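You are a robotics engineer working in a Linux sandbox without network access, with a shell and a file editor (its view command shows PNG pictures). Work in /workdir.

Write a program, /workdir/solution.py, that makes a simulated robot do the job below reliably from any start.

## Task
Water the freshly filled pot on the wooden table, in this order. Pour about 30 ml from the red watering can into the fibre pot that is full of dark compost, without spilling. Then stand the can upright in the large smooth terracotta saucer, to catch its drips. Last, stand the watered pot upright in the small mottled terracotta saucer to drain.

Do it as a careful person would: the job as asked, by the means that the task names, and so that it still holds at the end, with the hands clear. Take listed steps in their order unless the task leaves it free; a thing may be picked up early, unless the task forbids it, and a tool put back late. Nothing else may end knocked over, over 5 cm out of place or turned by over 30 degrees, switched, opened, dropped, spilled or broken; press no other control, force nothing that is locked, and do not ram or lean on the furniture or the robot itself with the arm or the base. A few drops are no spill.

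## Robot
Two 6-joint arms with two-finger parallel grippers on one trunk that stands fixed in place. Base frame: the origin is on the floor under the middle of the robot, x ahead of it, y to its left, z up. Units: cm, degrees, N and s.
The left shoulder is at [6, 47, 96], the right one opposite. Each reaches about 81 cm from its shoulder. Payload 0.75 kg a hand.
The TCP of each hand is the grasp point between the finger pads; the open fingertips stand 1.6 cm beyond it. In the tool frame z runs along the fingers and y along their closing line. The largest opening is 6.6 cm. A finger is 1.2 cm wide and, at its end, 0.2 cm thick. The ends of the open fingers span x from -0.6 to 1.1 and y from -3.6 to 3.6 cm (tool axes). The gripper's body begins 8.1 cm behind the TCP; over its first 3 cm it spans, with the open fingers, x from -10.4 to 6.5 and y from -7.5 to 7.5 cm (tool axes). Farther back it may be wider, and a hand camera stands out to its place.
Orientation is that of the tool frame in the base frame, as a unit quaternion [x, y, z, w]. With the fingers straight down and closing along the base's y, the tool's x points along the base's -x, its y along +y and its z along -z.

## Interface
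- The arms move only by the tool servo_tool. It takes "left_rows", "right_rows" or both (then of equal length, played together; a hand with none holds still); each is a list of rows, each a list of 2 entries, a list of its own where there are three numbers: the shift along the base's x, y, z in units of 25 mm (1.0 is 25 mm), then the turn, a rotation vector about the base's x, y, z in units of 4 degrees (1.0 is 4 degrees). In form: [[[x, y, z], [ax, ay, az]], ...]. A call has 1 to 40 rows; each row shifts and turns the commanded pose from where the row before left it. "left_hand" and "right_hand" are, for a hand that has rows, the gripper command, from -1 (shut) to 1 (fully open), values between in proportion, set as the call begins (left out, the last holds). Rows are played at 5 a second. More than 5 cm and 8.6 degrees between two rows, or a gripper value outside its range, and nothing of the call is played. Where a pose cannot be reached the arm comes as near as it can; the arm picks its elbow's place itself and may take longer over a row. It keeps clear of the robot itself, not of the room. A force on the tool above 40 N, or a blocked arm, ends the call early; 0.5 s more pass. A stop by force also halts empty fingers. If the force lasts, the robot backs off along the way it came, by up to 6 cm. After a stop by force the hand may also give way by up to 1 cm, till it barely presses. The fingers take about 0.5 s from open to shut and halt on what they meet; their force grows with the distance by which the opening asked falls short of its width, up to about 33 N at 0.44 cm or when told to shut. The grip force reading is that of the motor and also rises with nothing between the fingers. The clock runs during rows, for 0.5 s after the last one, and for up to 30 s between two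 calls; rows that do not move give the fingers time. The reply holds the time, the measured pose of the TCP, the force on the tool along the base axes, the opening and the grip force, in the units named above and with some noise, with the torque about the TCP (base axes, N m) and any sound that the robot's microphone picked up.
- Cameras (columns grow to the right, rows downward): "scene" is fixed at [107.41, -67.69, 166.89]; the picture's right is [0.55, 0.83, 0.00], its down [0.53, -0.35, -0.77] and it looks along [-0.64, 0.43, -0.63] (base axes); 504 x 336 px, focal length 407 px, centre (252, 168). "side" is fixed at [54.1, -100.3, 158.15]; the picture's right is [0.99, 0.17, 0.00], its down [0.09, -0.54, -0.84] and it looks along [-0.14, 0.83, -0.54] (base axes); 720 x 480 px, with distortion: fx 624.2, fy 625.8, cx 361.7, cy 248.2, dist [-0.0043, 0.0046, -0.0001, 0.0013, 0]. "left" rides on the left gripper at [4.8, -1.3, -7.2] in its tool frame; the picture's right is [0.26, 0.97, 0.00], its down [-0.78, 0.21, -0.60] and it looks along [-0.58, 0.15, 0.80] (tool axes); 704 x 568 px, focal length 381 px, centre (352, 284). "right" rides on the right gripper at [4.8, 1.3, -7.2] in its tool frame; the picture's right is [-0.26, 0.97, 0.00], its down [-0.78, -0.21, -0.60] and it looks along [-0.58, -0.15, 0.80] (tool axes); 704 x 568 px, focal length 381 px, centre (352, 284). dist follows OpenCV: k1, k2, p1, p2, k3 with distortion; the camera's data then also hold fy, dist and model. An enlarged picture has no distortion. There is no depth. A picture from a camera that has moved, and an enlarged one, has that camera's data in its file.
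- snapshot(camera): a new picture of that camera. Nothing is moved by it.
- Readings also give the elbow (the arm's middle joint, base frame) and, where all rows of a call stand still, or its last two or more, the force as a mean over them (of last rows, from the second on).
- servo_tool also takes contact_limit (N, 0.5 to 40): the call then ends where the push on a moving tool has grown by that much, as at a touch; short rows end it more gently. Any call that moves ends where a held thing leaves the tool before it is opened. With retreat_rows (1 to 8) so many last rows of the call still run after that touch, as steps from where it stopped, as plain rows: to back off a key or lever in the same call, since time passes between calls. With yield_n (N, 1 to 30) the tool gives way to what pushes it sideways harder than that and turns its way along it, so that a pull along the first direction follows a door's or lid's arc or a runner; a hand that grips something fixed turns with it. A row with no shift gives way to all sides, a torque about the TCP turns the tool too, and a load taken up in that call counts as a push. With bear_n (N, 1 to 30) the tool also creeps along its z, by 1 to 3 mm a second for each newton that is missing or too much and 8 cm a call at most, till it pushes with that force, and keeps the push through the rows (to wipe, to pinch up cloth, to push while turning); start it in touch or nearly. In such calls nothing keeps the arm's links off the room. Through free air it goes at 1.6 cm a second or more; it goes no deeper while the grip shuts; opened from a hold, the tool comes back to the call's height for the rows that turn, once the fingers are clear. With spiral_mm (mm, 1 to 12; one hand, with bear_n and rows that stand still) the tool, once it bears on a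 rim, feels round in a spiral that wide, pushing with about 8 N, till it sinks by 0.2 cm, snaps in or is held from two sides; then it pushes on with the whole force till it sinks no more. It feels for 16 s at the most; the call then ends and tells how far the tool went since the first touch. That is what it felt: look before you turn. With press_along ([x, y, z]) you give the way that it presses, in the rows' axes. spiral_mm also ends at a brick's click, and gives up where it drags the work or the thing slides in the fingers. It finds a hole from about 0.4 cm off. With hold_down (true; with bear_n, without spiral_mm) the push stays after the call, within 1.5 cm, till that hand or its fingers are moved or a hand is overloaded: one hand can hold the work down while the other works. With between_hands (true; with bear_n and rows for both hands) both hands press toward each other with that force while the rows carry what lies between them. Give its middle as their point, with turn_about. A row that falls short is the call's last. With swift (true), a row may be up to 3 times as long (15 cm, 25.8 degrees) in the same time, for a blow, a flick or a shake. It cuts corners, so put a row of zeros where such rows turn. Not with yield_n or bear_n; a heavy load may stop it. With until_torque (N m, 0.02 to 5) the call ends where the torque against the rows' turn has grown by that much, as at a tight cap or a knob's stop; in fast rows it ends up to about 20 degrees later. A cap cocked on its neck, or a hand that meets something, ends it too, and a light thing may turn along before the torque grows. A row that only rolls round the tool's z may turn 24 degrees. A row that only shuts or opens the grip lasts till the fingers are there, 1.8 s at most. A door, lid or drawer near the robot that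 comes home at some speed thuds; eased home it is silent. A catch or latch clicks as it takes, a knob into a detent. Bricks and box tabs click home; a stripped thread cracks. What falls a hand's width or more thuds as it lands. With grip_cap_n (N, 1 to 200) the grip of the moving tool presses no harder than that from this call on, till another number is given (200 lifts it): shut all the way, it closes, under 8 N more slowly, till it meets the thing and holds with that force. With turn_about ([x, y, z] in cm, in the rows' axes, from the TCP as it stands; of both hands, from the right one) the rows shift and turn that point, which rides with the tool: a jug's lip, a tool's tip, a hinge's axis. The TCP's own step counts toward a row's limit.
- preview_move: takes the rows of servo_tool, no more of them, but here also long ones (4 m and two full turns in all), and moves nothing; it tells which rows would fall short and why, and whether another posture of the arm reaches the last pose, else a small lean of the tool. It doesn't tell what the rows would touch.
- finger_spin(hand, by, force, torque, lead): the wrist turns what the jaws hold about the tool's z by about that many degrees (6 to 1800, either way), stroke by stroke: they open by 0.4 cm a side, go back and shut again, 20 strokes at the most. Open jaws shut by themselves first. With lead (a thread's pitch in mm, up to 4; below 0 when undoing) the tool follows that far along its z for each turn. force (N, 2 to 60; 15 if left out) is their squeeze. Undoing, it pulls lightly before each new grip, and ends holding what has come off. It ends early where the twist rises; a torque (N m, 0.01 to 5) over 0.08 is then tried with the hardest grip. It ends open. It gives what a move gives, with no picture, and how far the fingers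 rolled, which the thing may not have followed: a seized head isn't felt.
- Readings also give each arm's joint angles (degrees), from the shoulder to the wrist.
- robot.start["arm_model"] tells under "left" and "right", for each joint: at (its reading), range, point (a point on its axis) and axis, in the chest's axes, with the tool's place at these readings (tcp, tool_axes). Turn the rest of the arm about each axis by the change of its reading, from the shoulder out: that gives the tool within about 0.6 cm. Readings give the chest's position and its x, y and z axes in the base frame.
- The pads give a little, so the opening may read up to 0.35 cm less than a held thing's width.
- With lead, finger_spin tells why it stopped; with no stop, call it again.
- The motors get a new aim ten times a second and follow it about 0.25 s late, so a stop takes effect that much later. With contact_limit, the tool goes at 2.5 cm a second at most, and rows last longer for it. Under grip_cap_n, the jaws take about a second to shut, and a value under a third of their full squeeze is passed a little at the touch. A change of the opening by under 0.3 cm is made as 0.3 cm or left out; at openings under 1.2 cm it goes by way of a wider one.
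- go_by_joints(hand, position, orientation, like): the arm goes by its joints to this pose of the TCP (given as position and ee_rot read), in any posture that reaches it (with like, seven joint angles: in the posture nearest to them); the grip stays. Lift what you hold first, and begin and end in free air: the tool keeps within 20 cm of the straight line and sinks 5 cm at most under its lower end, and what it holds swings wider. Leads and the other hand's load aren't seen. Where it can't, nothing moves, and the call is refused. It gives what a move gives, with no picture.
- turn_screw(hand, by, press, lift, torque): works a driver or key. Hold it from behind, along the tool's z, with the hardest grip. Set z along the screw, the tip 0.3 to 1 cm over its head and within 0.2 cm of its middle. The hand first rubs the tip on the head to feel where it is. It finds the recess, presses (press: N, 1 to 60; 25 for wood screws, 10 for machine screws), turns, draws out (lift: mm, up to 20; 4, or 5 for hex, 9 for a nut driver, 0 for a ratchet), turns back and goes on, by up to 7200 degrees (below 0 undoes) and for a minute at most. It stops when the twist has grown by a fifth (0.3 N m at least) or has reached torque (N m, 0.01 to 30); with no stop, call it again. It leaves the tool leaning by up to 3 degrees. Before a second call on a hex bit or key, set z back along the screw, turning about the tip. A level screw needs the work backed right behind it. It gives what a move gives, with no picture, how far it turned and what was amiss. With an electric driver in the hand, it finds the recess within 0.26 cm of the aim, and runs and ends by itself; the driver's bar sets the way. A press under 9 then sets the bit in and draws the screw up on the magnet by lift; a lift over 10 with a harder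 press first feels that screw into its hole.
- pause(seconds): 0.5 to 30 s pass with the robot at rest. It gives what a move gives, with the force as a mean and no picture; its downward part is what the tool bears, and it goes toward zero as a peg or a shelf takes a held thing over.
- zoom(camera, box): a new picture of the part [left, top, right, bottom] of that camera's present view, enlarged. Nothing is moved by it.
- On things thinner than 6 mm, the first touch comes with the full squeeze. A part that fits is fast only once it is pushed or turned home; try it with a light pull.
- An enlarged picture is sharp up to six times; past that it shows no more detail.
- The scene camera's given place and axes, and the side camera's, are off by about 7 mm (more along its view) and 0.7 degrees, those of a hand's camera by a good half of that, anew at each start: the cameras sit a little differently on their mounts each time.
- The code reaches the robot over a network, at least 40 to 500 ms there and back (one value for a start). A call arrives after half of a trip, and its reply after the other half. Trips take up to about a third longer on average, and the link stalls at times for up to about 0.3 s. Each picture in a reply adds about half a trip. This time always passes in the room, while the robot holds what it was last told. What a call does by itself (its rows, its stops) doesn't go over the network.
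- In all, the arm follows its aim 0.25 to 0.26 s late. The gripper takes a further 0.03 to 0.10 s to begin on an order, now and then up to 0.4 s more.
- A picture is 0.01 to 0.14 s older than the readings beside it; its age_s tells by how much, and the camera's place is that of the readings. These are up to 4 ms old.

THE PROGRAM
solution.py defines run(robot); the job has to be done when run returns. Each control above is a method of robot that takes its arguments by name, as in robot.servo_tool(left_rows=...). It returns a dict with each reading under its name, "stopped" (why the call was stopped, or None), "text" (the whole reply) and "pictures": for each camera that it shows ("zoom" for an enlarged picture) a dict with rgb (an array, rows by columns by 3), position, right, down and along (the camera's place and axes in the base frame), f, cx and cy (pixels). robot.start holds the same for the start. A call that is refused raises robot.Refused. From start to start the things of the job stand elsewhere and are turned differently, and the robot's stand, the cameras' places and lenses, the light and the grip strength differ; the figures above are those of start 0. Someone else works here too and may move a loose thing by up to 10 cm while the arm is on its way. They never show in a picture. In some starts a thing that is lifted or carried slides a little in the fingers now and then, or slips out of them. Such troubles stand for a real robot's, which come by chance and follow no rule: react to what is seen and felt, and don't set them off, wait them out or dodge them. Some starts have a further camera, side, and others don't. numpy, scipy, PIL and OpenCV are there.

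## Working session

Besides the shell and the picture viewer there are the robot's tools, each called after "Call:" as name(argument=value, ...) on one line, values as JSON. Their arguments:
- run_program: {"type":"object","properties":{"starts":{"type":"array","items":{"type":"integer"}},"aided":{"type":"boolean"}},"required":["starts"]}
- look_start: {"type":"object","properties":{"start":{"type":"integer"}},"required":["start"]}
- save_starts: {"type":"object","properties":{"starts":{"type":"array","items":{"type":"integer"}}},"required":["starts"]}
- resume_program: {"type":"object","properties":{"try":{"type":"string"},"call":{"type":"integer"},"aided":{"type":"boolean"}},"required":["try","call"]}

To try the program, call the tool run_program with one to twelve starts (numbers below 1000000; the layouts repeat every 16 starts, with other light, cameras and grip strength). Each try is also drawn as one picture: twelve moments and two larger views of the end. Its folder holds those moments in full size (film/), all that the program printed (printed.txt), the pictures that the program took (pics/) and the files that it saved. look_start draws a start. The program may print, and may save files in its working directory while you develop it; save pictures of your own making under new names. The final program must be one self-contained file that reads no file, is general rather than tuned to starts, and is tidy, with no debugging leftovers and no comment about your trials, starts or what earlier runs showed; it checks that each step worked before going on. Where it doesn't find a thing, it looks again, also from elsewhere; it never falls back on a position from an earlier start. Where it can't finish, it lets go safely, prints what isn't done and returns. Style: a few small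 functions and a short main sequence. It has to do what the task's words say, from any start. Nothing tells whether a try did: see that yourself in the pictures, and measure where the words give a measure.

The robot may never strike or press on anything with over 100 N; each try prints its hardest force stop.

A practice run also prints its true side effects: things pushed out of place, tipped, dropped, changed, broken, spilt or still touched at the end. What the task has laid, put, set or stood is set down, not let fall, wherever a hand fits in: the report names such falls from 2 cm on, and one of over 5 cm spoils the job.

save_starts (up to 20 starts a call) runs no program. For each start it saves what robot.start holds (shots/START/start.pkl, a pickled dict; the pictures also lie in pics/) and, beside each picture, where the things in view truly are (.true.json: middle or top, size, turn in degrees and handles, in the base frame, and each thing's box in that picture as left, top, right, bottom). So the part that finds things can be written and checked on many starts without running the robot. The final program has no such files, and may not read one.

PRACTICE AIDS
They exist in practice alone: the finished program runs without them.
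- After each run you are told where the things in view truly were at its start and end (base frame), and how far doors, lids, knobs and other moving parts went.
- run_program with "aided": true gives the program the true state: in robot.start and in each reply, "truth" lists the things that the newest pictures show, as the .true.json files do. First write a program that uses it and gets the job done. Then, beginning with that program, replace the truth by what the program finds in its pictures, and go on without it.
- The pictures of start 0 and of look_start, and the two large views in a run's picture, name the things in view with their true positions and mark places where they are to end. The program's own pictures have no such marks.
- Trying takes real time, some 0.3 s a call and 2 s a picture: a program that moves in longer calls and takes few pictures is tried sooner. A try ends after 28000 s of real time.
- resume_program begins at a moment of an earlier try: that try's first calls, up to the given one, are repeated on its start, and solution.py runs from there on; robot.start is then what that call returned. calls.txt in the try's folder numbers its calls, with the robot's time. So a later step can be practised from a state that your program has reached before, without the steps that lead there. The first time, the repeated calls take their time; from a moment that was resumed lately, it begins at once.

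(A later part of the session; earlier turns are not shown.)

Call:
run_program(starts=[118,116,112,105,120,121,122,123,124,125,126,127])

```text
start 118: the program ran to its end; ended at 218 s after 159 calls; force stops 0; side effects: none; picture: runs/027_start118/film.png
truly, at the start (base frame, cm): small watering can middle [62.0, -30.3, 93.3], turned 90.0 degrees; filled fibre pot middle [58.7, 0.4, 89.5], turned 136.0 degrees; plant saucer middle [46.5, -32.6, 86.4], turned 176.0 degrees; plant saucer middle [64.1, 18.8, 86.0], turned -156.0 degrees; wooden plant label middle [47.9, 14.6, 85.7], turned 165.0 degrees; wooden plant label middle [48.0, 14.6, 85.5], turned 165.0 degrees; wooden plant label middle [47.9, 14.6, 85.3], turned 165.0 degrees; wooden plant label middle [47.9, 14.6, 85.1], turned 166.0 degrees; wooden pot tamper middle [47.0, 30.0, 88.3], turned 90.0 degrees; plant mister middle [50.0, -93.0, 96.2], turned 30.0 degrees; bamboo tray middle [61.6, 0.4, 86.1], turned 92.0 degrees
truly, at the end (base frame, cm): small watering can middle [50.6, -34.8, 94.1], turned 153.0 degrees; filled fibre pot middle [63.9, 18.5, 88.5], turned 136.0 degrees; plant saucer middle [46.5, -32.6, 86.4], turned 176.0 degrees; plant saucer middle [64.1, 18.8, 86.0], turned -156.0 degrees; kitchen roll middle [51.0, 56.0, 96.5], turned 90.0 degrees; empty fibre pot middle [47.5, 40.0, 87.9], turned 150.0 degrees; wooden pot tamper middle [47.0, 30.0, 88.3], turned 90.0 degrees; lid middle [61.5, 47.5, 90.6], turned 90.0 degrees; wooden plant label middle [47.9, 14.6, 85.7], turned 165.0 degrees; wooden plant label middle [48.0, 14.6, 85.5], turned 165.0 degrees; wooden plant label middle [47.9, 14.6, 85.3], turned 165.0 degrees; wooden plant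 label middle [47.9, 14.6, 85.1], turned 166.0 degrees; jar of coriander seed middle [61.5, 47.5, 87.9], turned 90.0 degrees
 218.2 Done: 29 ml poured, and the can and the pot stand in their saucers.

start 116: the program ran to its end; ended at 234 s after 153 calls; force stops 0; side effects: none; picture: runs/027_start116/film.png
truly, at the start (base frame, cm): small watering can middle [57.0, -25.3, 93.3], turned 90.0 degrees; filled fibre pot middle [53.7, 5.4, 89.5], turned 136.0 degrees; plant saucer middle [42.4, -19.8, 86.4], turned 99.0 degrees; plant saucer middle [60.2, 25.3, 86.0], turned 92.0 degrees; plant mister trigger middle [42.3, -89.5, 103.0], turned to -0.0 degrees (shut 0.0, open 20.0); wooden plant label middle [42.9, 19.6, 85.7], turned 165.0 degrees; wooden plant label middle [43.0, 19.6, 85.5], turned 165.0 degrees; wooden plant label middle [42.9, 19.6, 85.3], turned 165.0 degrees; wooden plant label middle [42.9, 19.6, 85.1], turned 166.0 degrees; plant mister middle [45.0, -88.0, 96.2], turned 30.0 degrees; wooden pot tamper middle [42.0, 35.0, 88.3], turned 90.0 degrees; bamboo tray middle [56.6, 5.4, 86.1], turned 92.0 degrees
truly, at the end (base frame, cm): small watering can middle [46.6, -20.6, 94.1], turned 168.0 degrees; filled fibre pot middle [60.2, 25.5, 88.5], turned 151.0 degrees; plant saucer middle [42.4, -19.8, 86.4], turned 99.0 degrees; plant saucer middle [60.2, 25.3, 86.0], turned 92.0 degrees; wooden pot tamper middle [42.0, 35.0, 88.3], turned 90.0 degrees; empty fibre pot middle [42.5, 45.0, 87.9], turned 150.0 degrees; kitchen roll middle [46.0, 61.0, 96.5], turned 90.0 degrees; wooden plant label middle [42.9, 19.6, 85.7], turned 165.0 degrees; lid middle [56.5, 52.5, 90.6], turned 90.0 degrees; jar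 of coriander seed middle [56.5, 52.5, 87.9], turned 90.0 degrees; steel seed scoop middle [60.5, 33.5, 85.4], turned -5.0 degrees; empty fibre pot middle [66.5, -40.0, 87.9], turned 130.0 degrees
truly, parts that move: plant mister trigger turns from 0 (shut) to 20 (open) degrees: -0 at the start, -0 to -0 on the way, -0 at the end
 233.4 Done: 30 ml poured, and the can and the pot stand in their saucers.

start 112: the program ran to its end; ended at 353 s after 237 calls; force stops 0; side effects: none; picture: runs/027_start112/film.png
truly, at the start (base frame, cm): small watering can middle [66.8, -15.3, 93.3], turned -114.0 degrees; filled fibre pot middle [58.7, 10.4, 89.5], turned 136.0 degrees; plant saucer middle [46.1, -28.2, 86.4], turned -178.0 degrees; plant saucer middle [58.6, 27.7, 86.0], turned -180.0 degrees; plant mister trigger middle [47.3, -84.5, 103.0], turned to -0.0 degrees (shut 0.0, open 20.0); plant mister middle [50.0, -83.0, 96.2], turned 30.0 degrees; wooden plant label middle [47.9, 24.6, 85.7], turned 165.0 degrees; wooden plant label middle [48.0, 24.6, 85.5], turned 165.0 degrees; wooden plant label middle [47.9, 24.6, 85.3], turned 165.0 degrees; wooden plant label middle [47.9, 24.6, 85.1], turned 166.0 degrees; wooden pot tamper middle [47.0, 40.0, 88.3], turned 90.0 degrees; bamboo tray middle [61.6, 10.4, 86.1], turned 92.0 degrees
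truly, at the end (base frame, cm): small watering can middle [45.7, -24.1, 94.1], turned -85.0 degrees; filled fibre pot middle [58.7, 27.9, 88.5], turned 152.0 degrees; plant saucer middle [46.1, -28.2, 86.4], turned -178.0 degrees; plant saucer middle [58.6, 27.7, 86.0], turned -180.0 degrees; wooden pot tamper middle [47.0, 40.0, 88.3], turned 90.0 degrees; empty fibre pot middle [47.5, 50.0, 87.9], turned 150.0 degrees; wooden plant label middle [47.9, 24.6, 85.7], turned 165.0 degrees; wooden plant label middle [48.0, 24.6, 85.5], turned 165.0 degrees; wooden plant label middle [47.9, 24.6, 85.3], turned 165.0 degrees; wooden plant label middle [47.9, 24.6, 85.1], turned 166.0 degrees; kitchen roll middle [51.0, 66.0, 96.5], turned 90.0 degrees; lid middle [61.5, 57.5, 90.6], turned 90.0 degrees; steel seed scoop middle [65.5, 38.5, 85.4], turned -5.0 degrees
truly, parts that move: plant mister trigger turns from 0 (shut) to 20 (open) degrees: -0 at the start, -0 to -0 on the way, -0 at the end
 121.0 Setback: the spout does not come to rest over the pot.
 352.6 Done: 31 ml poured, and the can and the pot stand in their saucers.

start 105: the program ran to its end; ended at 271 s after 184 calls; force stops 0; side effects: spilled 9 ml or g; something was spilt; picture: runs/027_start105/film.png
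truly, at the start (base frame, cm): small watering can middle [55.8, -18.8, 93.3], turned -13.0 degrees; filled fibre pot middle [53.7, 0.5, 89.5], turned 136.0 degrees; plant saucer middle [42.4, -35.7, 86.4], turned -100.0 degrees; plant saucer middle [55.0, 18.0, 86.0], turned 90.0 degrees; wooden plant label middle [42.9, 14.6, 85.7], turned 165.0 degrees; wooden plant label middle [43.0, 14.6, 85.5], turned 165.0 degrees; wooden plant label middle [42.9, 14.6, 85.3], turned 165.0 degrees; wooden plant label middle [42.9, 14.6, 85.1], turned 166.0 degrees; wooden pot tamper middle [42.0, 30.0, 88.3], turned 90.0 degrees; bamboo tray middle [56.6, 0.5, 86.1], turned 92.0 degrees; empty fibre pot middle [42.5, 40.0, 87.9], turned 150.0 degrees
truly, at the end (base frame, cm): small watering can middle [38.9, -33.0, 94.1], turned -36.0 degrees; filled fibre pot middle [55.0, 17.9, 88.5], turned 151.0 degrees; plant saucer middle [42.4, -35.7, 86.4], turned -100.0 degrees; plant saucer middle [55.0, 18.0, 86.0], turned 90.0 degrees; kitchen roll middle [46.0, 56.0, 96.5], turned 90.0 degrees; empty fibre pot middle [42.5, 40.0, 87.9], turned 150.0 degrees; wooden pot tamper middle [42.0, 30.0, 88.3], turned 90.0 degrees; lid middle [56.5, 47.5, 90.6], turned 90.0 degrees; jar of coriander seed middle [56.5, 47.5, 87.9], turned 90.0 degrees; wooden plant label middle [42.9, 14.6, 85.7], turned 165.0 degrees; wooden plant label middle [43.0, 14.6, 85.5], turned 165.0 degrees; wooden plant label middle [42.9, 14.6, 85.3], turned 165.0 degrees; wooden plant label middle [42.9, 14.6, 85.1], turned 166.0 degrees; steel seed scoop middle [60.5, 28.5, 85.4], turned -5.0 degrees
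truly, parts that move: plant mister trigger turns from 0 (shut) to 20 (open) degrees: -0 at the start, -0 to -0 on the way, -0 at the end
 270.7 Done: 29 ml poured, and the can and the pot stand in their saucers.

start 120: the program ran to its end; ended at 221 s after 164 calls; force stops 0; side effects: none; picture: runs/027_start120/film.png
truly, at the start (base frame, cm): small watering can middle [52.0, -20.3, 93.3], turned 90.0 degrees; filled fibre pot middle [48.7, 10.5, 89.5], turned 136.0 degrees; plant saucer middle [38.8, -8.9, 86.4], turned 0.0 degrees; plant saucer middle [53.7, 28.2, 86.0], turned -6.0 degrees; wooden plant label middle [37.9, 24.6, 85.7], turned 165.0 degrees; wooden plant label middle [38.0, 24.6, 85.5], turned 165.0 degrees; wooden plant label middle [37.9, 24.6, 85.3], turned 165.0 degrees; wooden plant label middle [37.9, 24.6, 85.1], turned 166.0 degrees; bamboo tray middle [51.6, 10.5, 86.1], turned 92.0 degrees; wooden pot tamper middle [37.0, 40.0, 88.3], turned 90.0 degrees
truly, at the end (base frame, cm): small watering can middle [43.2, -8.3, 94.1], turned -171.0 degrees; filled fibre pot middle [53.7, 28.0, 88.5], turned 150.0 degrees; plant saucer middle [38.8, -8.9, 86.4], turned 0.0 degrees; plant saucer middle [53.7, 28.2, 86.0], turned -6.0 degrees; wooden pot tamper middle [37.0, 40.0, 88.3], turned 90.0 degrees; empty fibre pot middle [37.5, 50.0, 87.9], turned 150.0 degrees; wooden plant label middle [37.9, 24.6, 85.7], turned 165.0 degrees; wooden plant label middle [38.0, 24.6, 85.5], turned 165.0 degrees; wooden plant label middle [37.9, 24.6, 85.3], turned 165.0 degrees; wooden plant label middle [37.9, 24.6, 85.1], turned 166.0 degrees; kitchen roll middle [41.0, 66.0, 96.5], turned 90.0 degrees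; lid middle [51.5, 57.5, 90.6], turned 90.0 degrees; steel seed scoop middle [55.5, 38.5, 85.4], turned -5.0 degrees; empty fibre pot middle [61.5, -35.0, 87.9], turned 130.0 degrees; jar of coriander seed middle [51.5, 57.5, 87.9], turned 90.0 degrees; bamboo tray middle [51.6, 10.5, 86.1], turned 92.0 degrees
 221.4 Done: 31 ml poured, and the can and the pot stand in their saucers.

start 121: the program ran to its end; ended at 444 s after 379 calls; force stops 2, the hardest at 40 N; side effects: none; picture: runs/027_start121/film.png
truly, at the start (base frame, cm): small watering can middle [55.8, -18.8, 93.3], turned -14.0 degrees; filled fibre pot middle [53.7, 0.4, 89.5], turned 136.0 degrees; plant saucer middle [42.4, -35.7, 86.4], turned -100.0 degrees; plant saucer middle [55.0, 18.0, 86.0], turned 90.0 degrees; wooden plant label middle [42.9, 14.6, 85.7], turned 165.0 degrees; wooden plant label middle [43.0, 14.6, 85.5], turned 165.0 degrees; wooden plant label middle [42.9, 14.6, 85.3], turned 165.0 degrees; wooden plant label middle [42.9, 14.6, 85.1], turned 166.0 degrees; wooden pot tamper middle [42.0, 30.0, 88.3], turned 90.0 degrees; bamboo tray middle [56.6, 0.4, 86.1], turned 92.0 degrees; empty fibre pot middle [42.5, 40.0, 87.9], turned 150.0 degrees
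truly, at the end (base frame, cm): small watering can middle [39.1, -32.6, 94.1], turned -46.0 degrees; filled fibre pot middle [55.1, 17.6, 88.5], turned 167.0 degrees; plant saucer middle [42.4, -35.7, 86.4], turned -100.0 degrees; plant saucer middle [55.0, 18.0, 86.0], turned 90.0 degrees; kitchen roll middle [46.0, 56.0, 96.5], turned 90.0 degrees; empty fibre pot middle [42.5, 40.0, 87.9], turned 150.0 degrees; wooden pot tamper middle [42.0, 30.0, 88.3], turned 90.0 degrees; lid middle [56.5, 47.5, 90.6], turned 90.0 degrees; jar of coriander seed middle [56.5, 47.5, 87.9], turned 90.0 degrees; wooden plant label middle [42.9, 14.6, 85.7], turned 165.0 degrees; wooden plant label middle [43.0, 14.6, 85.5], turned 165.0 degrees; wooden plant label middle [42.9, 14.6, 85.3], turned 165.0 degrees; wooden plant label middle [42.9, 14.6, 85.1], turned 166.0 degrees; steel seed scoop middle [60.5, 28.5, 85.4], turned -5.0 degrees
 158.0 Setback: the spout does not come to rest over the pot.
 185.9 Setback: the watering can does not show where it should.
 212.7 Setback: the watering can does not show where it should.
 245.1 Setback: the waterline does not show.
 260.9 Setback: the right arm stopped: stopped in row 4 (right hand): the force on the tool passed its limit at 40 N (the readings are from after the stop); the commanded pose is now the measured one.
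 444.3 Done: 28 ml poured, and the can and the pot stand in their saucers.

start 122: the program ran to its end; ended at 205 s after 162 calls; force stops 0; side effects: none; picture: runs/027_start122/film.png
truly, at the start (base frame, cm): small watering can middle [62.0, -25.3, 93.3], turned 90.0 degrees; filled fibre pot middle [58.7, 5.5, 89.5], turned 136.0 degrees; plant saucer middle [46.8, -20.6, 86.4], turned 161.0 degrees; plant saucer middle [59.7, 24.0, 86.0], turned -83.0 degrees; wooden plant label middle [47.9, 19.6, 85.7], turned 165.0 degrees; wooden plant label middle [48.0, 19.6, 85.5], turned 165.0 degrees; wooden plant label middle [47.9, 19.6, 85.3], turned 165.0 degrees; wooden plant label middle [47.9, 19.6, 85.1], turned 166.0 degrees; plant mister middle [50.0, -88.0, 96.2], turned 30.0 degrees; wooden pot tamper middle [47.0, 35.0, 88.3], turned 90.0 degrees; bamboo tray middle [61.6, 5.5, 86.1], turned 92.0 degrees
truly, at the end (base frame, cm): small watering can middle [51.0, -22.2, 94.1], turned 160.0 degrees; filled fibre pot middle [59.3, 24.3, 88.5], turned 151.0 degrees; plant saucer middle [46.8, -20.6, 86.4], turned 161.0 degrees; plant saucer middle [59.7, 24.0, 86.0], turned -83.0 degrees; wooden pot tamper middle [47.0, 35.0, 88.3], turned 90.0 degrees; empty fibre pot middle [47.5, 45.0, 87.9], turned 150.0 degrees; kitchen roll middle [51.0, 61.0, 96.5], turned 90.0 degrees; wooden plant label middle [47.9, 19.6, 85.7], turned 165.0 degrees; wooden plant label middle [48.0, 19.6, 85.5], turned 165.0 degrees; wooden plant label middle [47.9, 19.6, 85.3], turned 165.0 degrees; wooden plant label middle [47.9, 19.6, 85.1], turned 166.0 degrees; lid middle [61.5, 52.5, 90.6], turned 90.0 degrees; jar of coriander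 seed middle [61.5, 52.5, 87.9], turned 90.0 degrees; steel seed scoop middle [65.5, 33.5, 85.4], turned -5.0 degrees
 204.5 Done: 30 ml poured, and the can and the pot stand in their saucers.

start 123: the program ran to its end; ended at 348 s after 211 calls; force stops 0; side effects: none; picture: runs/027_start123/film.png
truly, at the start (base frame, cm): small watering can middle [54.3, -14.9, 93.3], turned -103.0 degrees; filled fibre pot middle [48.7, 10.4, 89.5], turned 136.0 degrees; plant saucer middle [37.2, -19.2, 86.4], turned -85.0 degrees; plant saucer middle [52.5, 28.2, 86.0], turned -101.0 degrees; wooden plant label middle [37.9, 24.6, 85.7], turned 165.0 degrees; wooden plant label middle [38.0, 24.6, 85.5], turned 165.0 degrees; wooden plant label middle [37.9, 24.6, 85.3], turned 165.0 degrees; plant mister middle [40.0, -83.0, 96.2], turned 30.0 degrees; wooden plant label middle [37.9, 24.6, 85.1], turned 166.0 degrees; wooden pot tamper middle [37.0, 40.0, 88.3], turned 90.0 degrees; bamboo tray middle [51.6, 10.4, 86.1], turned 92.0 degrees; empty fibre pot middle [37.5, 50.0, 87.9], turned 150.0 degrees; bowl of vermiculite middle [57.0, -80.0, 87.5], turned 90.0 degrees; steel seed scoop middle [55.5, 38.5, 85.4], turned -5.0 degrees
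truly, at the end (base frame, cm): small watering can middle [32.9, -17.9, 94.1], turned -17.0 degrees; filled fibre pot middle [52.0, 28.5, 88.5], turned 146.0 degrees; plant saucer middle [37.2, -19.2, 86.4], turned -85.0 degrees; plant saucer middle [52.5, 28.2, 86.0], turned -101.0 degrees; wooden pot tamper middle [37.0, 40.0, 88.3], turned 90.0 degrees; empty fibre pot middle [37.5, 50.0, 87.9], turned 150.0 degrees; wooden plant label middle [37.9, 24.6, 85.7], turned 165.0 degrees; kitchen roll middle [41.0, 66.0, 96.5], turned 90.0 degrees; lid middle [51.5, 57.5, 90.6], turned 90.0 degrees; steel seed scoop middle [55.5, 38.5, 85.4], turned -5.0 degrees; empty fibre pot middle [61.5, -35.0, 87.9], turned 130.0 degrees; jar of coriander seed middle [51.5, 57.5, 87.9], turned 90.0 degrees; plant label marked coriander middle [61.0, 50.0, 85.1], turned 102.0 degrees; bamboo tray middle [51.6, 10.4, 86.1], turned 92.0 degrees
 176.3 Setback: the watering can does not stand well in the large saucer.
 347.8 Done: 29 ml poured, and the can and the pot stand in their saucers.

start 124: the program ran to its end; ended at 202 s after 161 calls; force stops 0; side effects: none; picture: runs/027_start124/film.png
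truly, at the start (base frame, cm): small watering can middle [57.0, -25.3, 93.3], turned 90.0 degrees; filled fibre pot middle [53.7, 5.4, 89.5], turned 136.0 degrees; plant saucer middle [42.8, -19.7, 86.4], turned 7.0 degrees; plant saucer middle [53.8, 24.2, 86.0], turned 85.0 degrees; plant mister trigger middle [42.3, -89.5, 103.0], turned to -0.0 degrees (shut 0.0, open 20.0); wooden plant label middle [42.9, 19.6, 85.7], turned 165.0 degrees; wooden plant label middle [43.0, 19.6, 85.5], turned 165.0 degrees; wooden plant label middle [42.9, 19.6, 85.3], turned 165.0 degrees; wooden plant label middle [42.9, 19.6, 85.1], turned 166.0 degrees; plant mister middle [45.0, -88.0, 96.2], turned 30.0 degrees; bamboo tray middle [56.6, 5.4, 86.1], turned 92.0 degrees; wooden pot tamper middle [42.0, 35.0, 88.3], turned 90.0 degrees
truly, at the end (base frame, cm): small watering can middle [46.9, -21.4, 94.1], turned 160.0 degrees; filled fibre pot middle [53.7, 24.7, 88.5], turned 150.0 degrees; plant saucer middle [42.8, -19.7, 86.4], turned 7.0 degrees; plant saucer middle [53.8, 24.2, 86.0], turned 84.0 degrees; wooden pot tamper middle [42.0, 35.0, 88.3], turned 90.0 degrees; empty fibre pot middle [42.5, 45.0, 87.9], turned 150.0 degrees; kitchen roll middle [46.0, 61.0, 96.5], turned 90.0 degrees; wooden plant label middle [42.9, 19.6, 85.7], turned 165.0 degrees; wooden plant label middle [43.0, 19.6, 85.5], turned 165.0 degrees; wooden plant label middle [42.9, 19.6, 85.3], turned 165.0 degrees; wooden plant label middle [42.9, 19.6, 85.1], turned 166.0 degrees; lid middle [56.5, 52.5, 90.6], turned 90.0 degrees; jar of coriander seed middle [56.5, 52.5, 87.9], turned 90.0 degrees; steel seed scoop middle [60.5, 33.5, 85.4], turned -5.0 degrees; empty fibre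 pot middle [66.5, -40.0, 87.9], turned 130.0 degrees
truly, parts that move: plant mister trigger turns from 0 (shut) to 20 (open) degrees: -0 at the start, -0 to -0 on the way, -0 at the end
 202.3 Done: 32 ml poured, and the can and the pot stand in their saucers.

start 125: the program ran to its end; ended at 185 s after 161 calls; force stops 0; side effects: none; picture: runs/027_start125/film.png
truly, at the start (base frame, cm): small watering can middle [62.0, -25.3, 93.3], turned 90.0 degrees; filled fibre pot middle [58.7, 5.4, 89.5], turned 136.0 degrees; plant saucer middle [48.8, -22.6, 86.4], turned -1.0 degrees; plant saucer middle [60.0, 23.0, 86.0], turned 90.0 degrees; wooden plant label middle [47.9, 19.6, 85.7], turned 165.0 degrees; wooden plant label middle [48.0, 19.6, 85.5], turned 165.0 degrees; wooden plant label middle [47.9, 19.6, 85.3], turned 165.0 degrees; wooden plant label middle [47.9, 19.6, 85.1], turned 166.0 degrees; plant mister middle [50.0, -88.0, 96.2], turned 30.0 degrees; wooden pot tamper middle [47.0, 35.0, 88.3], turned 90.0 degrees; bamboo tray middle [61.6, 5.4, 86.1], turned 92.0 degrees
truly, at the end (base frame, cm): small watering can middle [53.0, -24.5, 94.1], turned 159.0 degrees; filled fibre pot middle [59.5, 22.8, 88.5], turned 164.0 degrees; plant saucer middle [48.8, -22.6, 86.4], turned -1.0 degrees; plant saucer middle [60.0, 23.0, 86.0], turned 90.0 degrees; wooden pot tamper middle [47.0, 35.0, 88.3], turned 90.0 degrees; empty fibre pot middle [47.5, 45.0, 87.9], turned 150.0 degrees; kitchen roll middle [51.0, 61.0, 96.5], turned 90.0 degrees; wooden plant label middle [47.9, 19.6, 85.7], turned 165.0 degrees; wooden plant label middle [48.0, 19.6, 85.5], turned 165.0 degrees; wooden plant label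 middle [47.9, 19.6, 85.3], turned 165.0 degrees; wooden plant label middle [47.9, 19.6, 85.1], turned 166.0 degrees; lid middle [61.5, 52.5, 90.6], turned 90.0 degrees; jar of coriander seed middle [61.5, 52.5, 87.9], turned 90.0 degrees; steel seed scoop middle [65.5, 33.5, 85.4], turned -5.0 degrees
 184.9 Done: 29 ml poured, and the can and the pot stand in their saucers.

start 126: the program ran to its end; ended at 224 s after 158 calls; force stops 0; side effects: none; picture: runs/027_start126/film.png
truly, at the start (base frame, cm): small watering can middle [62.0, -30.3, 93.3], turned 90.0 degrees; filled fibre pot middle [58.7, 0.4, 89.5], turned 136.0 degrees; plant saucer middle [46.1, -30.6, 86.4], turned -96.0 degrees; plant saucer middle [61.5, 19.9, 86.0], turned 97.0 degrees; wooden plant label middle [47.9, 14.6, 85.7], turned 165.0 degrees; wooden plant label middle [48.0, 14.6, 85.5], turned 165.0 degrees; wooden plant label middle [47.9, 14.6, 85.3], turned 165.0 degrees; wooden plant label middle [47.9, 14.6, 85.1], turned 166.0 degrees; plant mister trigger middle [47.3, -94.5, 103.0], turned to -0.0 degrees (shut 0.0, open 20.0); wooden pot tamper middle [47.0, 30.0, 88.3], turned 90.0 degrees; plant mister middle [50.0, -93.0, 96.2], turned 30.0 degrees; bamboo tray middle [61.6, 0.4, 86.1], turned 92.0 degrees
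truly, at the end (base frame, cm): small watering can middle [49.2, -33.5, 94.1], turned 139.0 degrees; filled fibre pot middle [61.6, 19.8, 88.5], turned 162.0 degrees; plant saucer middle [46.1, -30.6, 86.4], turned -96.0 degrees; plant saucer middle [61.5, 19.9, 86.0], turned 97.0 degrees; empty fibre pot middle [47.5, 40.0, 87.9], turned 150.0 degrees; kitchen roll middle [51.0, 56.0, 96.5], turned 90.0 degrees; wooden pot tamper middle [47.0, 30.0, 88.3], turned 90.0 degrees; wooden plant label middle [47.9, 14.6, 85.7], turned 165.0 degrees; wooden plant label middle [48.0, 14.6, 85.5], turned 165.0 degrees; wooden plant label middle [47.9, 14.6, 85.3], turned 165.0 degrees; wooden plant label middle [47.9, 14.6, 85.1], turned 166.0 degrees
truly, parts that move: plant mister trigger turns from 0 (shut) to 20 (open) degrees: -0 at the start, -0 to -0 on the way, -0 at the end
 223.4 Done: 33 ml poured, and the can and the pot stand in their saucers.

start 127: the program ran to its end; ended at 186 s after 162 calls; force stops 0; side effects: none; picture: runs/027_start127/film.png
truly, at the start (base frame, cm): small watering can middle [63.2, -20.8, 93.3], turned -66.0 degrees; filled fibre pot middle [53.7, 5.4, 89.5], turned 136.0 degrees; plant saucer middle [40.4, -28.5, 86.4], turned -90.0 degrees; plant saucer middle [56.2, 24.2, 86.0], turned -172.0 degrees; wooden plant label middle [42.9, 19.6, 85.7], turned 165.0 degrees; wooden plant label middle [43.0, 19.6, 85.5], turned 165.0 degrees; wooden plant label middle [42.9, 19.6, 85.3], turned 165.0 degrees; wooden plant label middle [42.9, 19.6, 85.1], turned 166.0 degrees; plant mister middle [45.0, -88.0, 96.2], turned 30.0 degrees; wooden pot tamper middle [42.0, 35.0, 88.3], turned 90.0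 degrees; bamboo tray middle [56.6, 5.4, 86.1], turned 92.0 degrees
truly, at the end (base frame, cm): small watering can middle [36.6, -26.5, 94.1], turned -27.0 degrees; filled fibre pot middle [56.0, 24.2, 88.5], turned 152.0 degrees; plant saucer middle [40.4, -28.5, 86.4], turned -90.0 degrees; plant saucer middle [56.2, 24.2, 86.0], turned -172.0 degrees; wooden pot tamper middle [42.0, 35.0, 88.3], turned 90.0 degrees; empty fibre pot middle [42.5, 45.0, 87.9], turned 150.0 degrees; kitchen roll middle [46.0, 61.0, 96.5], turned 90.0 degrees; wooden plant label middle [42.9, 19.6, 85.7], turned 165.0 degrees; wooden plant label middle [43.0, 19.6, 85.5], turned 165.0 degrees; wooden plant label middle [42.9, 19.6, 85.3], turned 165.0 degrees; lid middle [56.5, 52.5, 90.6], turned 90.0 degrees; wooden plant label middle [42.9, 19.6, 85.1], turned 166.0 degrees; jar of coriander seed middle [56.5, 52.5, 87.9], turned 90.0 degrees; steel seed scoop middle [60.5, 33.5, 85.4], turned -5.0 degrees; empty fibre pot middle [66.5, -40.0, 87.9], turned 130.0 degrees
 186.2 Done: 31 ml poured, and the can and the pot stand in their saucers.
```

```bash
cd /workdir && cut -c1-200 runs/027_start105/log.txt | head -130
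```

```text
   0.0 find watering can [ 59.84 -18.47] 166 [0.97, 0.37, 0.26, 0.95, 0.24, 0.4, 0.99, 0.99]
   0.0 find filled pot [53.27  0.84] 0 [0.8, 0.28, 0.0, 0.6, 0.24, 0.0, 0.75, 0.78]
   0.0 find large saucer [ 41.37 -35.43] 0 [0.8, 0.37, 0.81, 0.0, 0.78, 0.72]
   0.0 find small saucer [55.17 19.38] 0 [0.97, 0.34, 0.86, 0.26, 0.92, 0.88]
   0.0 find watering can [ 59.24 -19.42] 166 [0.97, 0.34, 0.27, 0.95, 0.23, 0.15, 0.99, 0.99]
  13.2 plan_grasp [-2.9  0.  15.8] ypr [-180.   16.  -90.] q [ -7.  35.  84. -87. -84. -13.]
  22.2   see#24 waterin [ 56.24 -18.22  84.4 ] ypr [171.8  -1.9   1.8] [0.82, 0.83] off 3.3 d 18 L
  25.2   see#25 waterin [ 56.62 -18.54  84.45] ypr [171.   -1.6   3. ] [0.9] off 0.5 d 12 T
  27.8   see#26 waterin [ 56.94 -18.83  84.55] ypr [170.8  -1.3   3.8] [0.92] off 0.4 d 9 T
  33.2   see#27 waterin [ 57.11 -18.92  84.68] ypr [172.9  -2.5   3.7] [0.99] off 0.2 d 4 T
  43.5 pick width 0.65 force 33.1 tool in thing [-2.43 -0.38 15.71] ypr [177.9  14.1 -89.7] bias [ 0.    0.   -0.32] ypr [ 0.  -2.5  3.7] mount [0.21 0.13 0.33] 1.00
  43.5 find filled pot [53.71  1.88] 0 [0.69, 0.0, 0.36, 0.62, 0.24, 0.16, 0.81, 0.77]
  62.4 watch [ -55.   20.   59.   10.   43. -150.] eye [ 8. 15. 29.]
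  62.4   see#32 waterin [ 61.82 -19.72  92.36] ypr [104.3  10.3   0.7] [0.61, 0.94] off 1.9 d 41 L
  62.4   see#33 waterin [ 61.11 -17.64  91.63] ypr [105.6   9.    4.8] [0.94, 0.53] off 0.6 d 117 L
  62.4   see#34 waterin [ 60.55 -18.45  91.41] ypr [105.3   9.2   3.4] [0.98, 0.98] off 0.9 d 89 L
  62.4 vertical [-0.16  0.07  0.98] by arm [-0.25 -0.01  0.97]
  62.4   see#32 filled  [53.9  -0.42 88.88] ypr [-0.  -3.3 -0.3] [0.69, 0.7] off 2.3 d 38 L
  67.8 bring err [ 0.04 -0.16 -0.07  0.11 -0.17 -0.16] width 0.65
  67.8   see#35 waterin [ 58.89 -21.22  93.76] ypr [103.1  15.7  -4.1] [0.98] off 0.3 d 39 T
  67.8   see#35 filled  [53.93 -0.42 88.96] ypr [-0.1 -4.  -0.3] [0.7] off 0.1 d 38 T
  69.6 bring err [ 0.19 -0.    0.02  0.24 -0.42 -0.31] width 0.65
  69.6   see#36 waterin [ 58.91 -20.76  93.12] ypr [102.9  15.8  -4. ] [0.94] off 0.1 d 39 T
  69.6   see#36 filled  [53.96 -0.38 88.86] ypr [ 0.2 -3.8  0. ] [0.67] off 0.1 d 39 T
  73.3   see#37 waterin [ 59.02 -20.71  93.37] ypr [103.2  15.8  -4.1] [0.28, 0.9] off 1.9 d 42 L
  73.3   see#38 waterin [ 58.59 -19.05  92.81] ypr [103.7  15.4  -0.6] [0.95, 0.95] off 0.5 d 117 L
  73.3   see#39 waterin [ 57.86 -19.54  92.27] ypr [103.9  15.2  -0.8] [1.0, 1.0] off 1.0 d 90 L
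  73.3 vertical [-0.26 -0.01  0.96] by arm [-0.35 -0.08  0.93]
  73.3   see#37 filled  [53.87 -0.41 89.  ] ypr [ 0.  -3.8  0.4] [0.73, 0.73] off 2.3 d 40 L
  73.3 water_volume V 254.8 tilt 15.3 lat 28 fwd 26 n 41/41 x -5.0..-1.3 slope 0.4
  78.7 bring err [ 0.04  0.08 -0.02  0.17  0.02 -0.21] width 0.65
  78.7   see#40 waterin [ 59.39 -22.18  94.08] ypr [100.4  27.4  -4.8] [0.79] off 0.7 d 42 T
  78.7   see#40 filled  [53.88 -0.41 88.98] ypr [-0.2 -3.8  0.1] [0.74] off 0.0 d 40 T
  80.7 bring err [ 0.02 -0.03  0.09 -0.11 -0.18  0.02] width 0.65
  80.7   see#41 waterin [ 58.34 -22.11  94.07] ypr [102.   24.3  -3.2] [0.85] off 0.2 d 42 T
  80.7   see#41 filled  [53.92 -0.44 88.87] ypr [-0.9 -2.9 -0.4] [0.7] off 0.1 d 40 T
  82.6 bring err [ 0.01  0.05  0.11  0.32 -0.04 -0.01] width 0.65
  82.6   see#42 waterin [ 58.86 -22.11  93.69] ypr [101.3  25.2  -3.8] [0.85] off 0.2 d 42 T
  82.6   see#42 filled  [53.92 -0.44 88.92] ypr [-1.4 -3.7 -0.3] [0.69] off 0.1 d 40 T
  82.6   see#43 waterin [ 58.88 -22.1   93.72] ypr [101.2  25.3  -3.9] [0.84] off 0.0 d 42 T
  82.6   see#43 filled  [53.9  -0.45 88.97] ypr [-2.1 -3.6 -0.3] [0.72] off 0.0 d 40 T
  82.6 water_volume V 283.0 tilt 24.9 lat 27 fwd 15 n 49/57 x -3.7..0.1 slope -2.5
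  82.6   see#44 waterin [ 58.89 -22.08  93.74] ypr [101.2  25.2  -3.9] [0.86] off 0.0 d 42 T
  82.6   see#44 filled  [53.91 -0.45 88.92] ypr [-2.8 -3.5 -0.4] [0.7] off 0.0 d 40 T
  82.6 water_volume V 283.4 tilt 24.9 lat 27 fwd 15 n 50/56 x -3.8..-0.0 slope -2.2
  82.6 steady_volume 283.2 lip [-1.07 -0.29 10.1 ]
  90.4 burst rest 24.7 tilt 32.6 s 1.77 poured~ 13.0
  90.4   see#45 waterin [ 58.49 -22.35  93.84] ypr [101.2  25.1  -3.9] [0.85] off 0.1 d 42 T
  90.4   see#45 filled  [53.91 -0.44 88.93] ypr [-3.2 -3.5 -0.1] [0.7] off 0.0 d 40 T
  90.4 water_volume V 283.9 tilt 24.7 lat 26 fwd 16 n 49/56 x -3.9..-0.1 slope -2.0
  90.4   see#46 waterin [ 58.48 -22.35  93.84] ypr [101.1  25.1  -3.9] [0.84] off 0.0 d 42 T
  90.4   see#46 filled  [53.91 -0.44 88.95] ypr [-3.7 -3.6 -0.1] [0.7] off 0.0 d 40 T
  90.4 water_volume V 285.4 tilt 24.8 lat 26 fwd 15 n 50/60 x -3.9..-0.0 slope -2.1
  90.4   see#47 waterin [ 58.51 -22.39  93.84] ypr [101.2  25.   -3.8] [0.85] off 0.0 d 42 T
  90.4   see#47 filled  [53.92 -0.44 88.97] ypr [-4.2 -3.9 -0.1] [0.71] off 0.0 d 40 T
  90.4 water_volume V 283.6 tilt 24.7 lat 27 fwd 16 n 50/55 x -3.9..-0.0 slope -1.9
  90.4   see#48 waterin [ 58.5  -22.43  93.85] ypr [101.1  25.2  -3.8] [0.83] off 0.0 d 42 T
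  90.4   see#48 filled  [53.89 -0.43 89.  ] ypr [-4.6 -3.8  0.1] [0.71] off 0.0 d 40 T
  90.4 water_volume V 283.5 tilt 24.8 lat 26 fwd 15 n 50/57 x -3.9..-0.0 slope -2.2
  90.4 steady_volume 283.8 lip [-1.36  0.08 10.16]
  99.0 burst rest 24.7 tilt 33.5 s 1.77 poured~ 12.4
  99.0   see#49 waterin [ 58.41 -22.12  93.94] ypr [100.6  25.3  -4. ] [0.85] off 0.2 d 42 T
  99.0   see#49 filled  [53.9  -0.48 89.02] ypr [-5.3 -4.  -0.2] [0.7] off 0.1 d 40 T
  99.0 water_volume V 286.3 tilt 24.9 lat 27 fwd 15 n 49/57 x -3.7..0.1 slope -2.4
  99.0   see#50 waterin [ 58.41 -22.14  93.92] ypr [100.6  25.3  -3.9] [0.85] off 0.0 d 42 T
  99.0   see#50 filled  [53.94 -0.47 88.97] ypr [-5.9 -4.   0. ] [0.69] off 0.1 d 41 T
  99.0 water_volume V 284.6 tilt 25.0 lat 27 fwd 15 n 47/55 x -3.7..0.1 slope -2.1
  99.0   see#51 waterin [ 58.4  -22.15  93.93] ypr [100.6  25.4  -3.9] [0.85] off 0.0 d 42 T
  99.0   see#51 filled  [53.91 -0.44 89.01] ypr [-6.4 -3.9  0.2] [0.69] off 0.0 d 40 T
  99.0 water_volume V 285.8 tilt 25.0 lat 27 fwd 15 n 50/56 x -3.7..0.1 slope -2.3
  99.0   see#52 waterin [ 58.38 -22.16  93.94] ypr [100.6  25.3  -3.9] [0.84] off 0.0 d 42 T
  99.0   see#52 filled  [53.91 -0.46 89.01] ypr [-6.9 -3.8  0.2] [0.7] off 0.0 d 40 T
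  99.0 water_volume V 284.6 tilt 25.0 lat 27 fwd 15 n 50/58 x -3.7..0.1 slope -2.3
  99.0   see#53 waterin [ 58.37 -22.16  93.95] ypr [100.5  25.2  -4.1] [0.86] off 0.0 d 42 T
  99.0   see#53 filled  [53.9  -0.44 89.02] ypr [-7.4 -3.8  0.3] [0.69] off 0.0 d 40 T
  99.0 water_volume V 285.4 tilt 24.9 lat 27 fwd 15 n 49/57 x -3.7..-0.0 slope -1.6
  99.0 steady_volume 285.4 lip [-1.05 -0.   10.23]
 108.3 burst rest 24.7 tilt 34.3 s 1.77 poured~ 10.7
 108.3   see#54 waterin [ 58.49 -22.19  93.91] ypr [100.5  25.2  -4. ] [0.86] off 0.2 d 43 T
 108.3   see#54 filled  [53.87 -0.42 89.05] ypr [-7.7 -3.9  0.5] [0.74] off 0.0 d 41 T
 108.3 water_volume V 284.5 tilt 24.9 lat 27 fwd 15 n 49/55 x -3.7..0.1 slope -2.0
 108.3   see#55 waterin [ 58.46 -22.22  93.92] ypr [100.5  25.3  -3.9] [0.84] off 0.0 d 43 T
 108.3   see#55 filled  [53.84 -0.41 89.09] ypr [-8.1 -3.8  0.4] [0.73] off 0.0 d 40 T
 108.3 water_volume V 283.9 tilt 25.0 lat 27 fwd 15 n 49/57 x -3.7..0.0 slope -2.0
 108.3 steady_volume 284.2 lip [-1.16 -0.17 10.1 ]
 115.3 burst rest 24.7 tilt 35.2 s 1.77 poured~ 12.0
 115.3   see#56 waterin [ 58.28 -22.31  93.92] ypr [100.4  25.5  -3.9] [0.81] off 0.0 d 43 T
 115.3   see#56 filled  [53.86 -0.43 89.02] ypr [-8.6 -3.2  0.1] [0.69] off 0.1 d 41 T
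 115.3 water_volume V 285.0 tilt 25.1 lat 26 fwd 14 n 49/55 x -3.7..0.1 slope -2.1
 115.3   see#57 waterin [ 58.28 -22.32  93.91] ypr [100.4  25.5  -3.9] [0.84] off 0.0 d 43 T
 115.3   see#57 filled  [53.86 -0.43 89.03] ypr [-9.3 -3.3  0.1] [0.68] off 0.0 d 41 T
 115.3 water_volume V 285.3 tilt 25.1 lat 26 fwd 15 n 49/54 x -3.7..0.0 slope -2.2
 115.3 steady_volume 285.2 lip [-1.17  0.03 10.1 ]
 122.4 burst rest 24.7 tilt 36.1 s 1.77 poured~ 11.0
 122.4   see#58 waterin [ 58.2  -22.19  94.04] ypr [100.4  25.2  -3.6] [0.82] off 0.0 d 43 T
 122.4   see#58 filled  [53.88 -0.45 89.07] ypr [-10.   -3.8   0.1] [0.71] off 0.0 d 41 T
 122.4 water_volume V 281.6 tilt 24.8 lat 27 fwd 15 n 49/54 x -3.7..0.1 slope -2.1
 122.4   see#59 waterin [ 58.19 -22.19  94.02] ypr [100.4  25.2  -3.7] [0.82] off 0.0 d 43 T
 122.4   see#59 filled  [53.89 -0.47 89.03] ypr [-10.8  -3.8  -0. ] [0.68] off 0.0 d 41 T
 122.4 water_volume V 280.9 tilt 24.8 lat 27 fwd 15 n 50/55 x -3.7..0.2 slope -2.6
 122.4 steady_volume 281.2 lip [-1.02 -0.01 10.32]
 129.5 burst rest 24.7 tilt 36.2 s 1.77 poured~ 14.9
 129.5   see#60 waterin [ 58.15 -22.37  93.89] ypr [100.2  25.3  -3.9] [0.83] off 0.0 d 43 T
 129.5   see#60 filled  [53.94 -0.43 88.93] ypr [-11.5  -3.5   0.2] [0.68] off 0.1 d 41 T
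 129.5 water_volume V 276.1 tilt 25.0 lat 26 fwd 15 n 49/54 x -3.8..0.0 slope -2.3
 129.5   see#61 waterin [ 58.15 -22.38  93.86] ypr [100.4  25.2  -3.7] [0.83] off 0.0 d 43 T
 129.5   see#61 filled  [53.94 -0.45 88.98] ypr [-12.3  -4.    0.3] [0.71] off 0.1 d 41 T
 129.5 water_volume V 276.5 tilt 24.9 lat 26 fwd 15 n 48/54 x -3.8..-0.0 slope -2.2
 129.5 steady_volume 276.3 lip [-1.2   0.12 10.19]
 137.7 burst rest 24.7 tilt 36.4 s 3.00 poured~ 14.7
 137.7   see#62 waterin [ 58.23 -22.32  93.91] ypr [100.2  25.2  -4. ] [0.83] off 0.0 d 43 T
 137.7   see#62 filled  [53.96 -0.43 88.96] ypr [-12.7  -3.8   0.6] [0.71] off 0.0 d 41 T
 137.7 water_volume V 272.1 tilt 24.9 lat 26 fwd 15 n 47/55 x -3.8..0.0 slope -2.3
 137.7   see#63 waterin [ 58.24 -22.32  93.87] ypr [100.3  25.1  -3.8] [0.82] off 0.0 d 43 T
 137.7   see#63 filled  [53.95 -0.43 89.01] ypr [-13.2  -3.9   0.6] [0.68] off 0.0 d 41 T
 137.7 water_volume V 272.4 tilt 24.8 lat 26 fwd 15 n 48/57 x -3.8..-0.0 slope -2.4
 137.7 steady_volume 272.2 lip [-1.19  0.04 10.21]
 145.9 burst rest 24.7 tilt 36.5 s 3.00 poured~ 15.0
 145.9   see#64 waterin [ 58.3  -22.23  94.09] ypr [100.2  25.1  -4. ] [0.81] off 0.1 d 43 T
 145.9   see#64 filled  [54.03 -0.42 88.85] ypr [-13.8  -3.8   0.5] [0.68] off 0.2 d 41 T
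 145.9 water_volume V 263.9 tilt 24.8 lat 26 fwd 15 n 49/56 x -3.8..0.1 slope -2.3
 145.9   see#65 waterin [ 58.28 -22.24  94.11] ypr [100.3  25.1  -4. ] [0.84] off 0.0 d 43 T
 145.9   see#65 filled  [54.   -0.42 88.89] ypr [-14.3  -3.7   0.7] [0.71] off 0.1 d 41 T
 145.9 water_volume V 263.0 tilt 24.8 lat 26 fwd 15 n 50/55 x -3.8..0.1 slope -2.3
 145.9 steady_volume 263.4 lip [-1.12  0.06 10.59]
 154.1 burst rest 24.7 tilt 36.8 s 3.00 poured~ 28.5
 154.1   see#66 waterin [ 58.32 -22.35  93.87] ypr [100.   25.5  -4. ] [0.84] off 0.0 d 43 T
 154.1   see#66 filled  [54.06 -0.4  88.78] ypr [-14.7  -3.8   0.8] [0.71] off 0.1 d 41 T
 154.1 water_volume V 256.3 tilt 25.2 lat 26 fwd 14 n 48/55 x -3.7..0.1 slope -2.1
 154.1   see#67 waterin [ 58.31 -22.37  93.85] ypr [100.1  25.4  -3.9] [0.83] off 0.0 d 43 T
```

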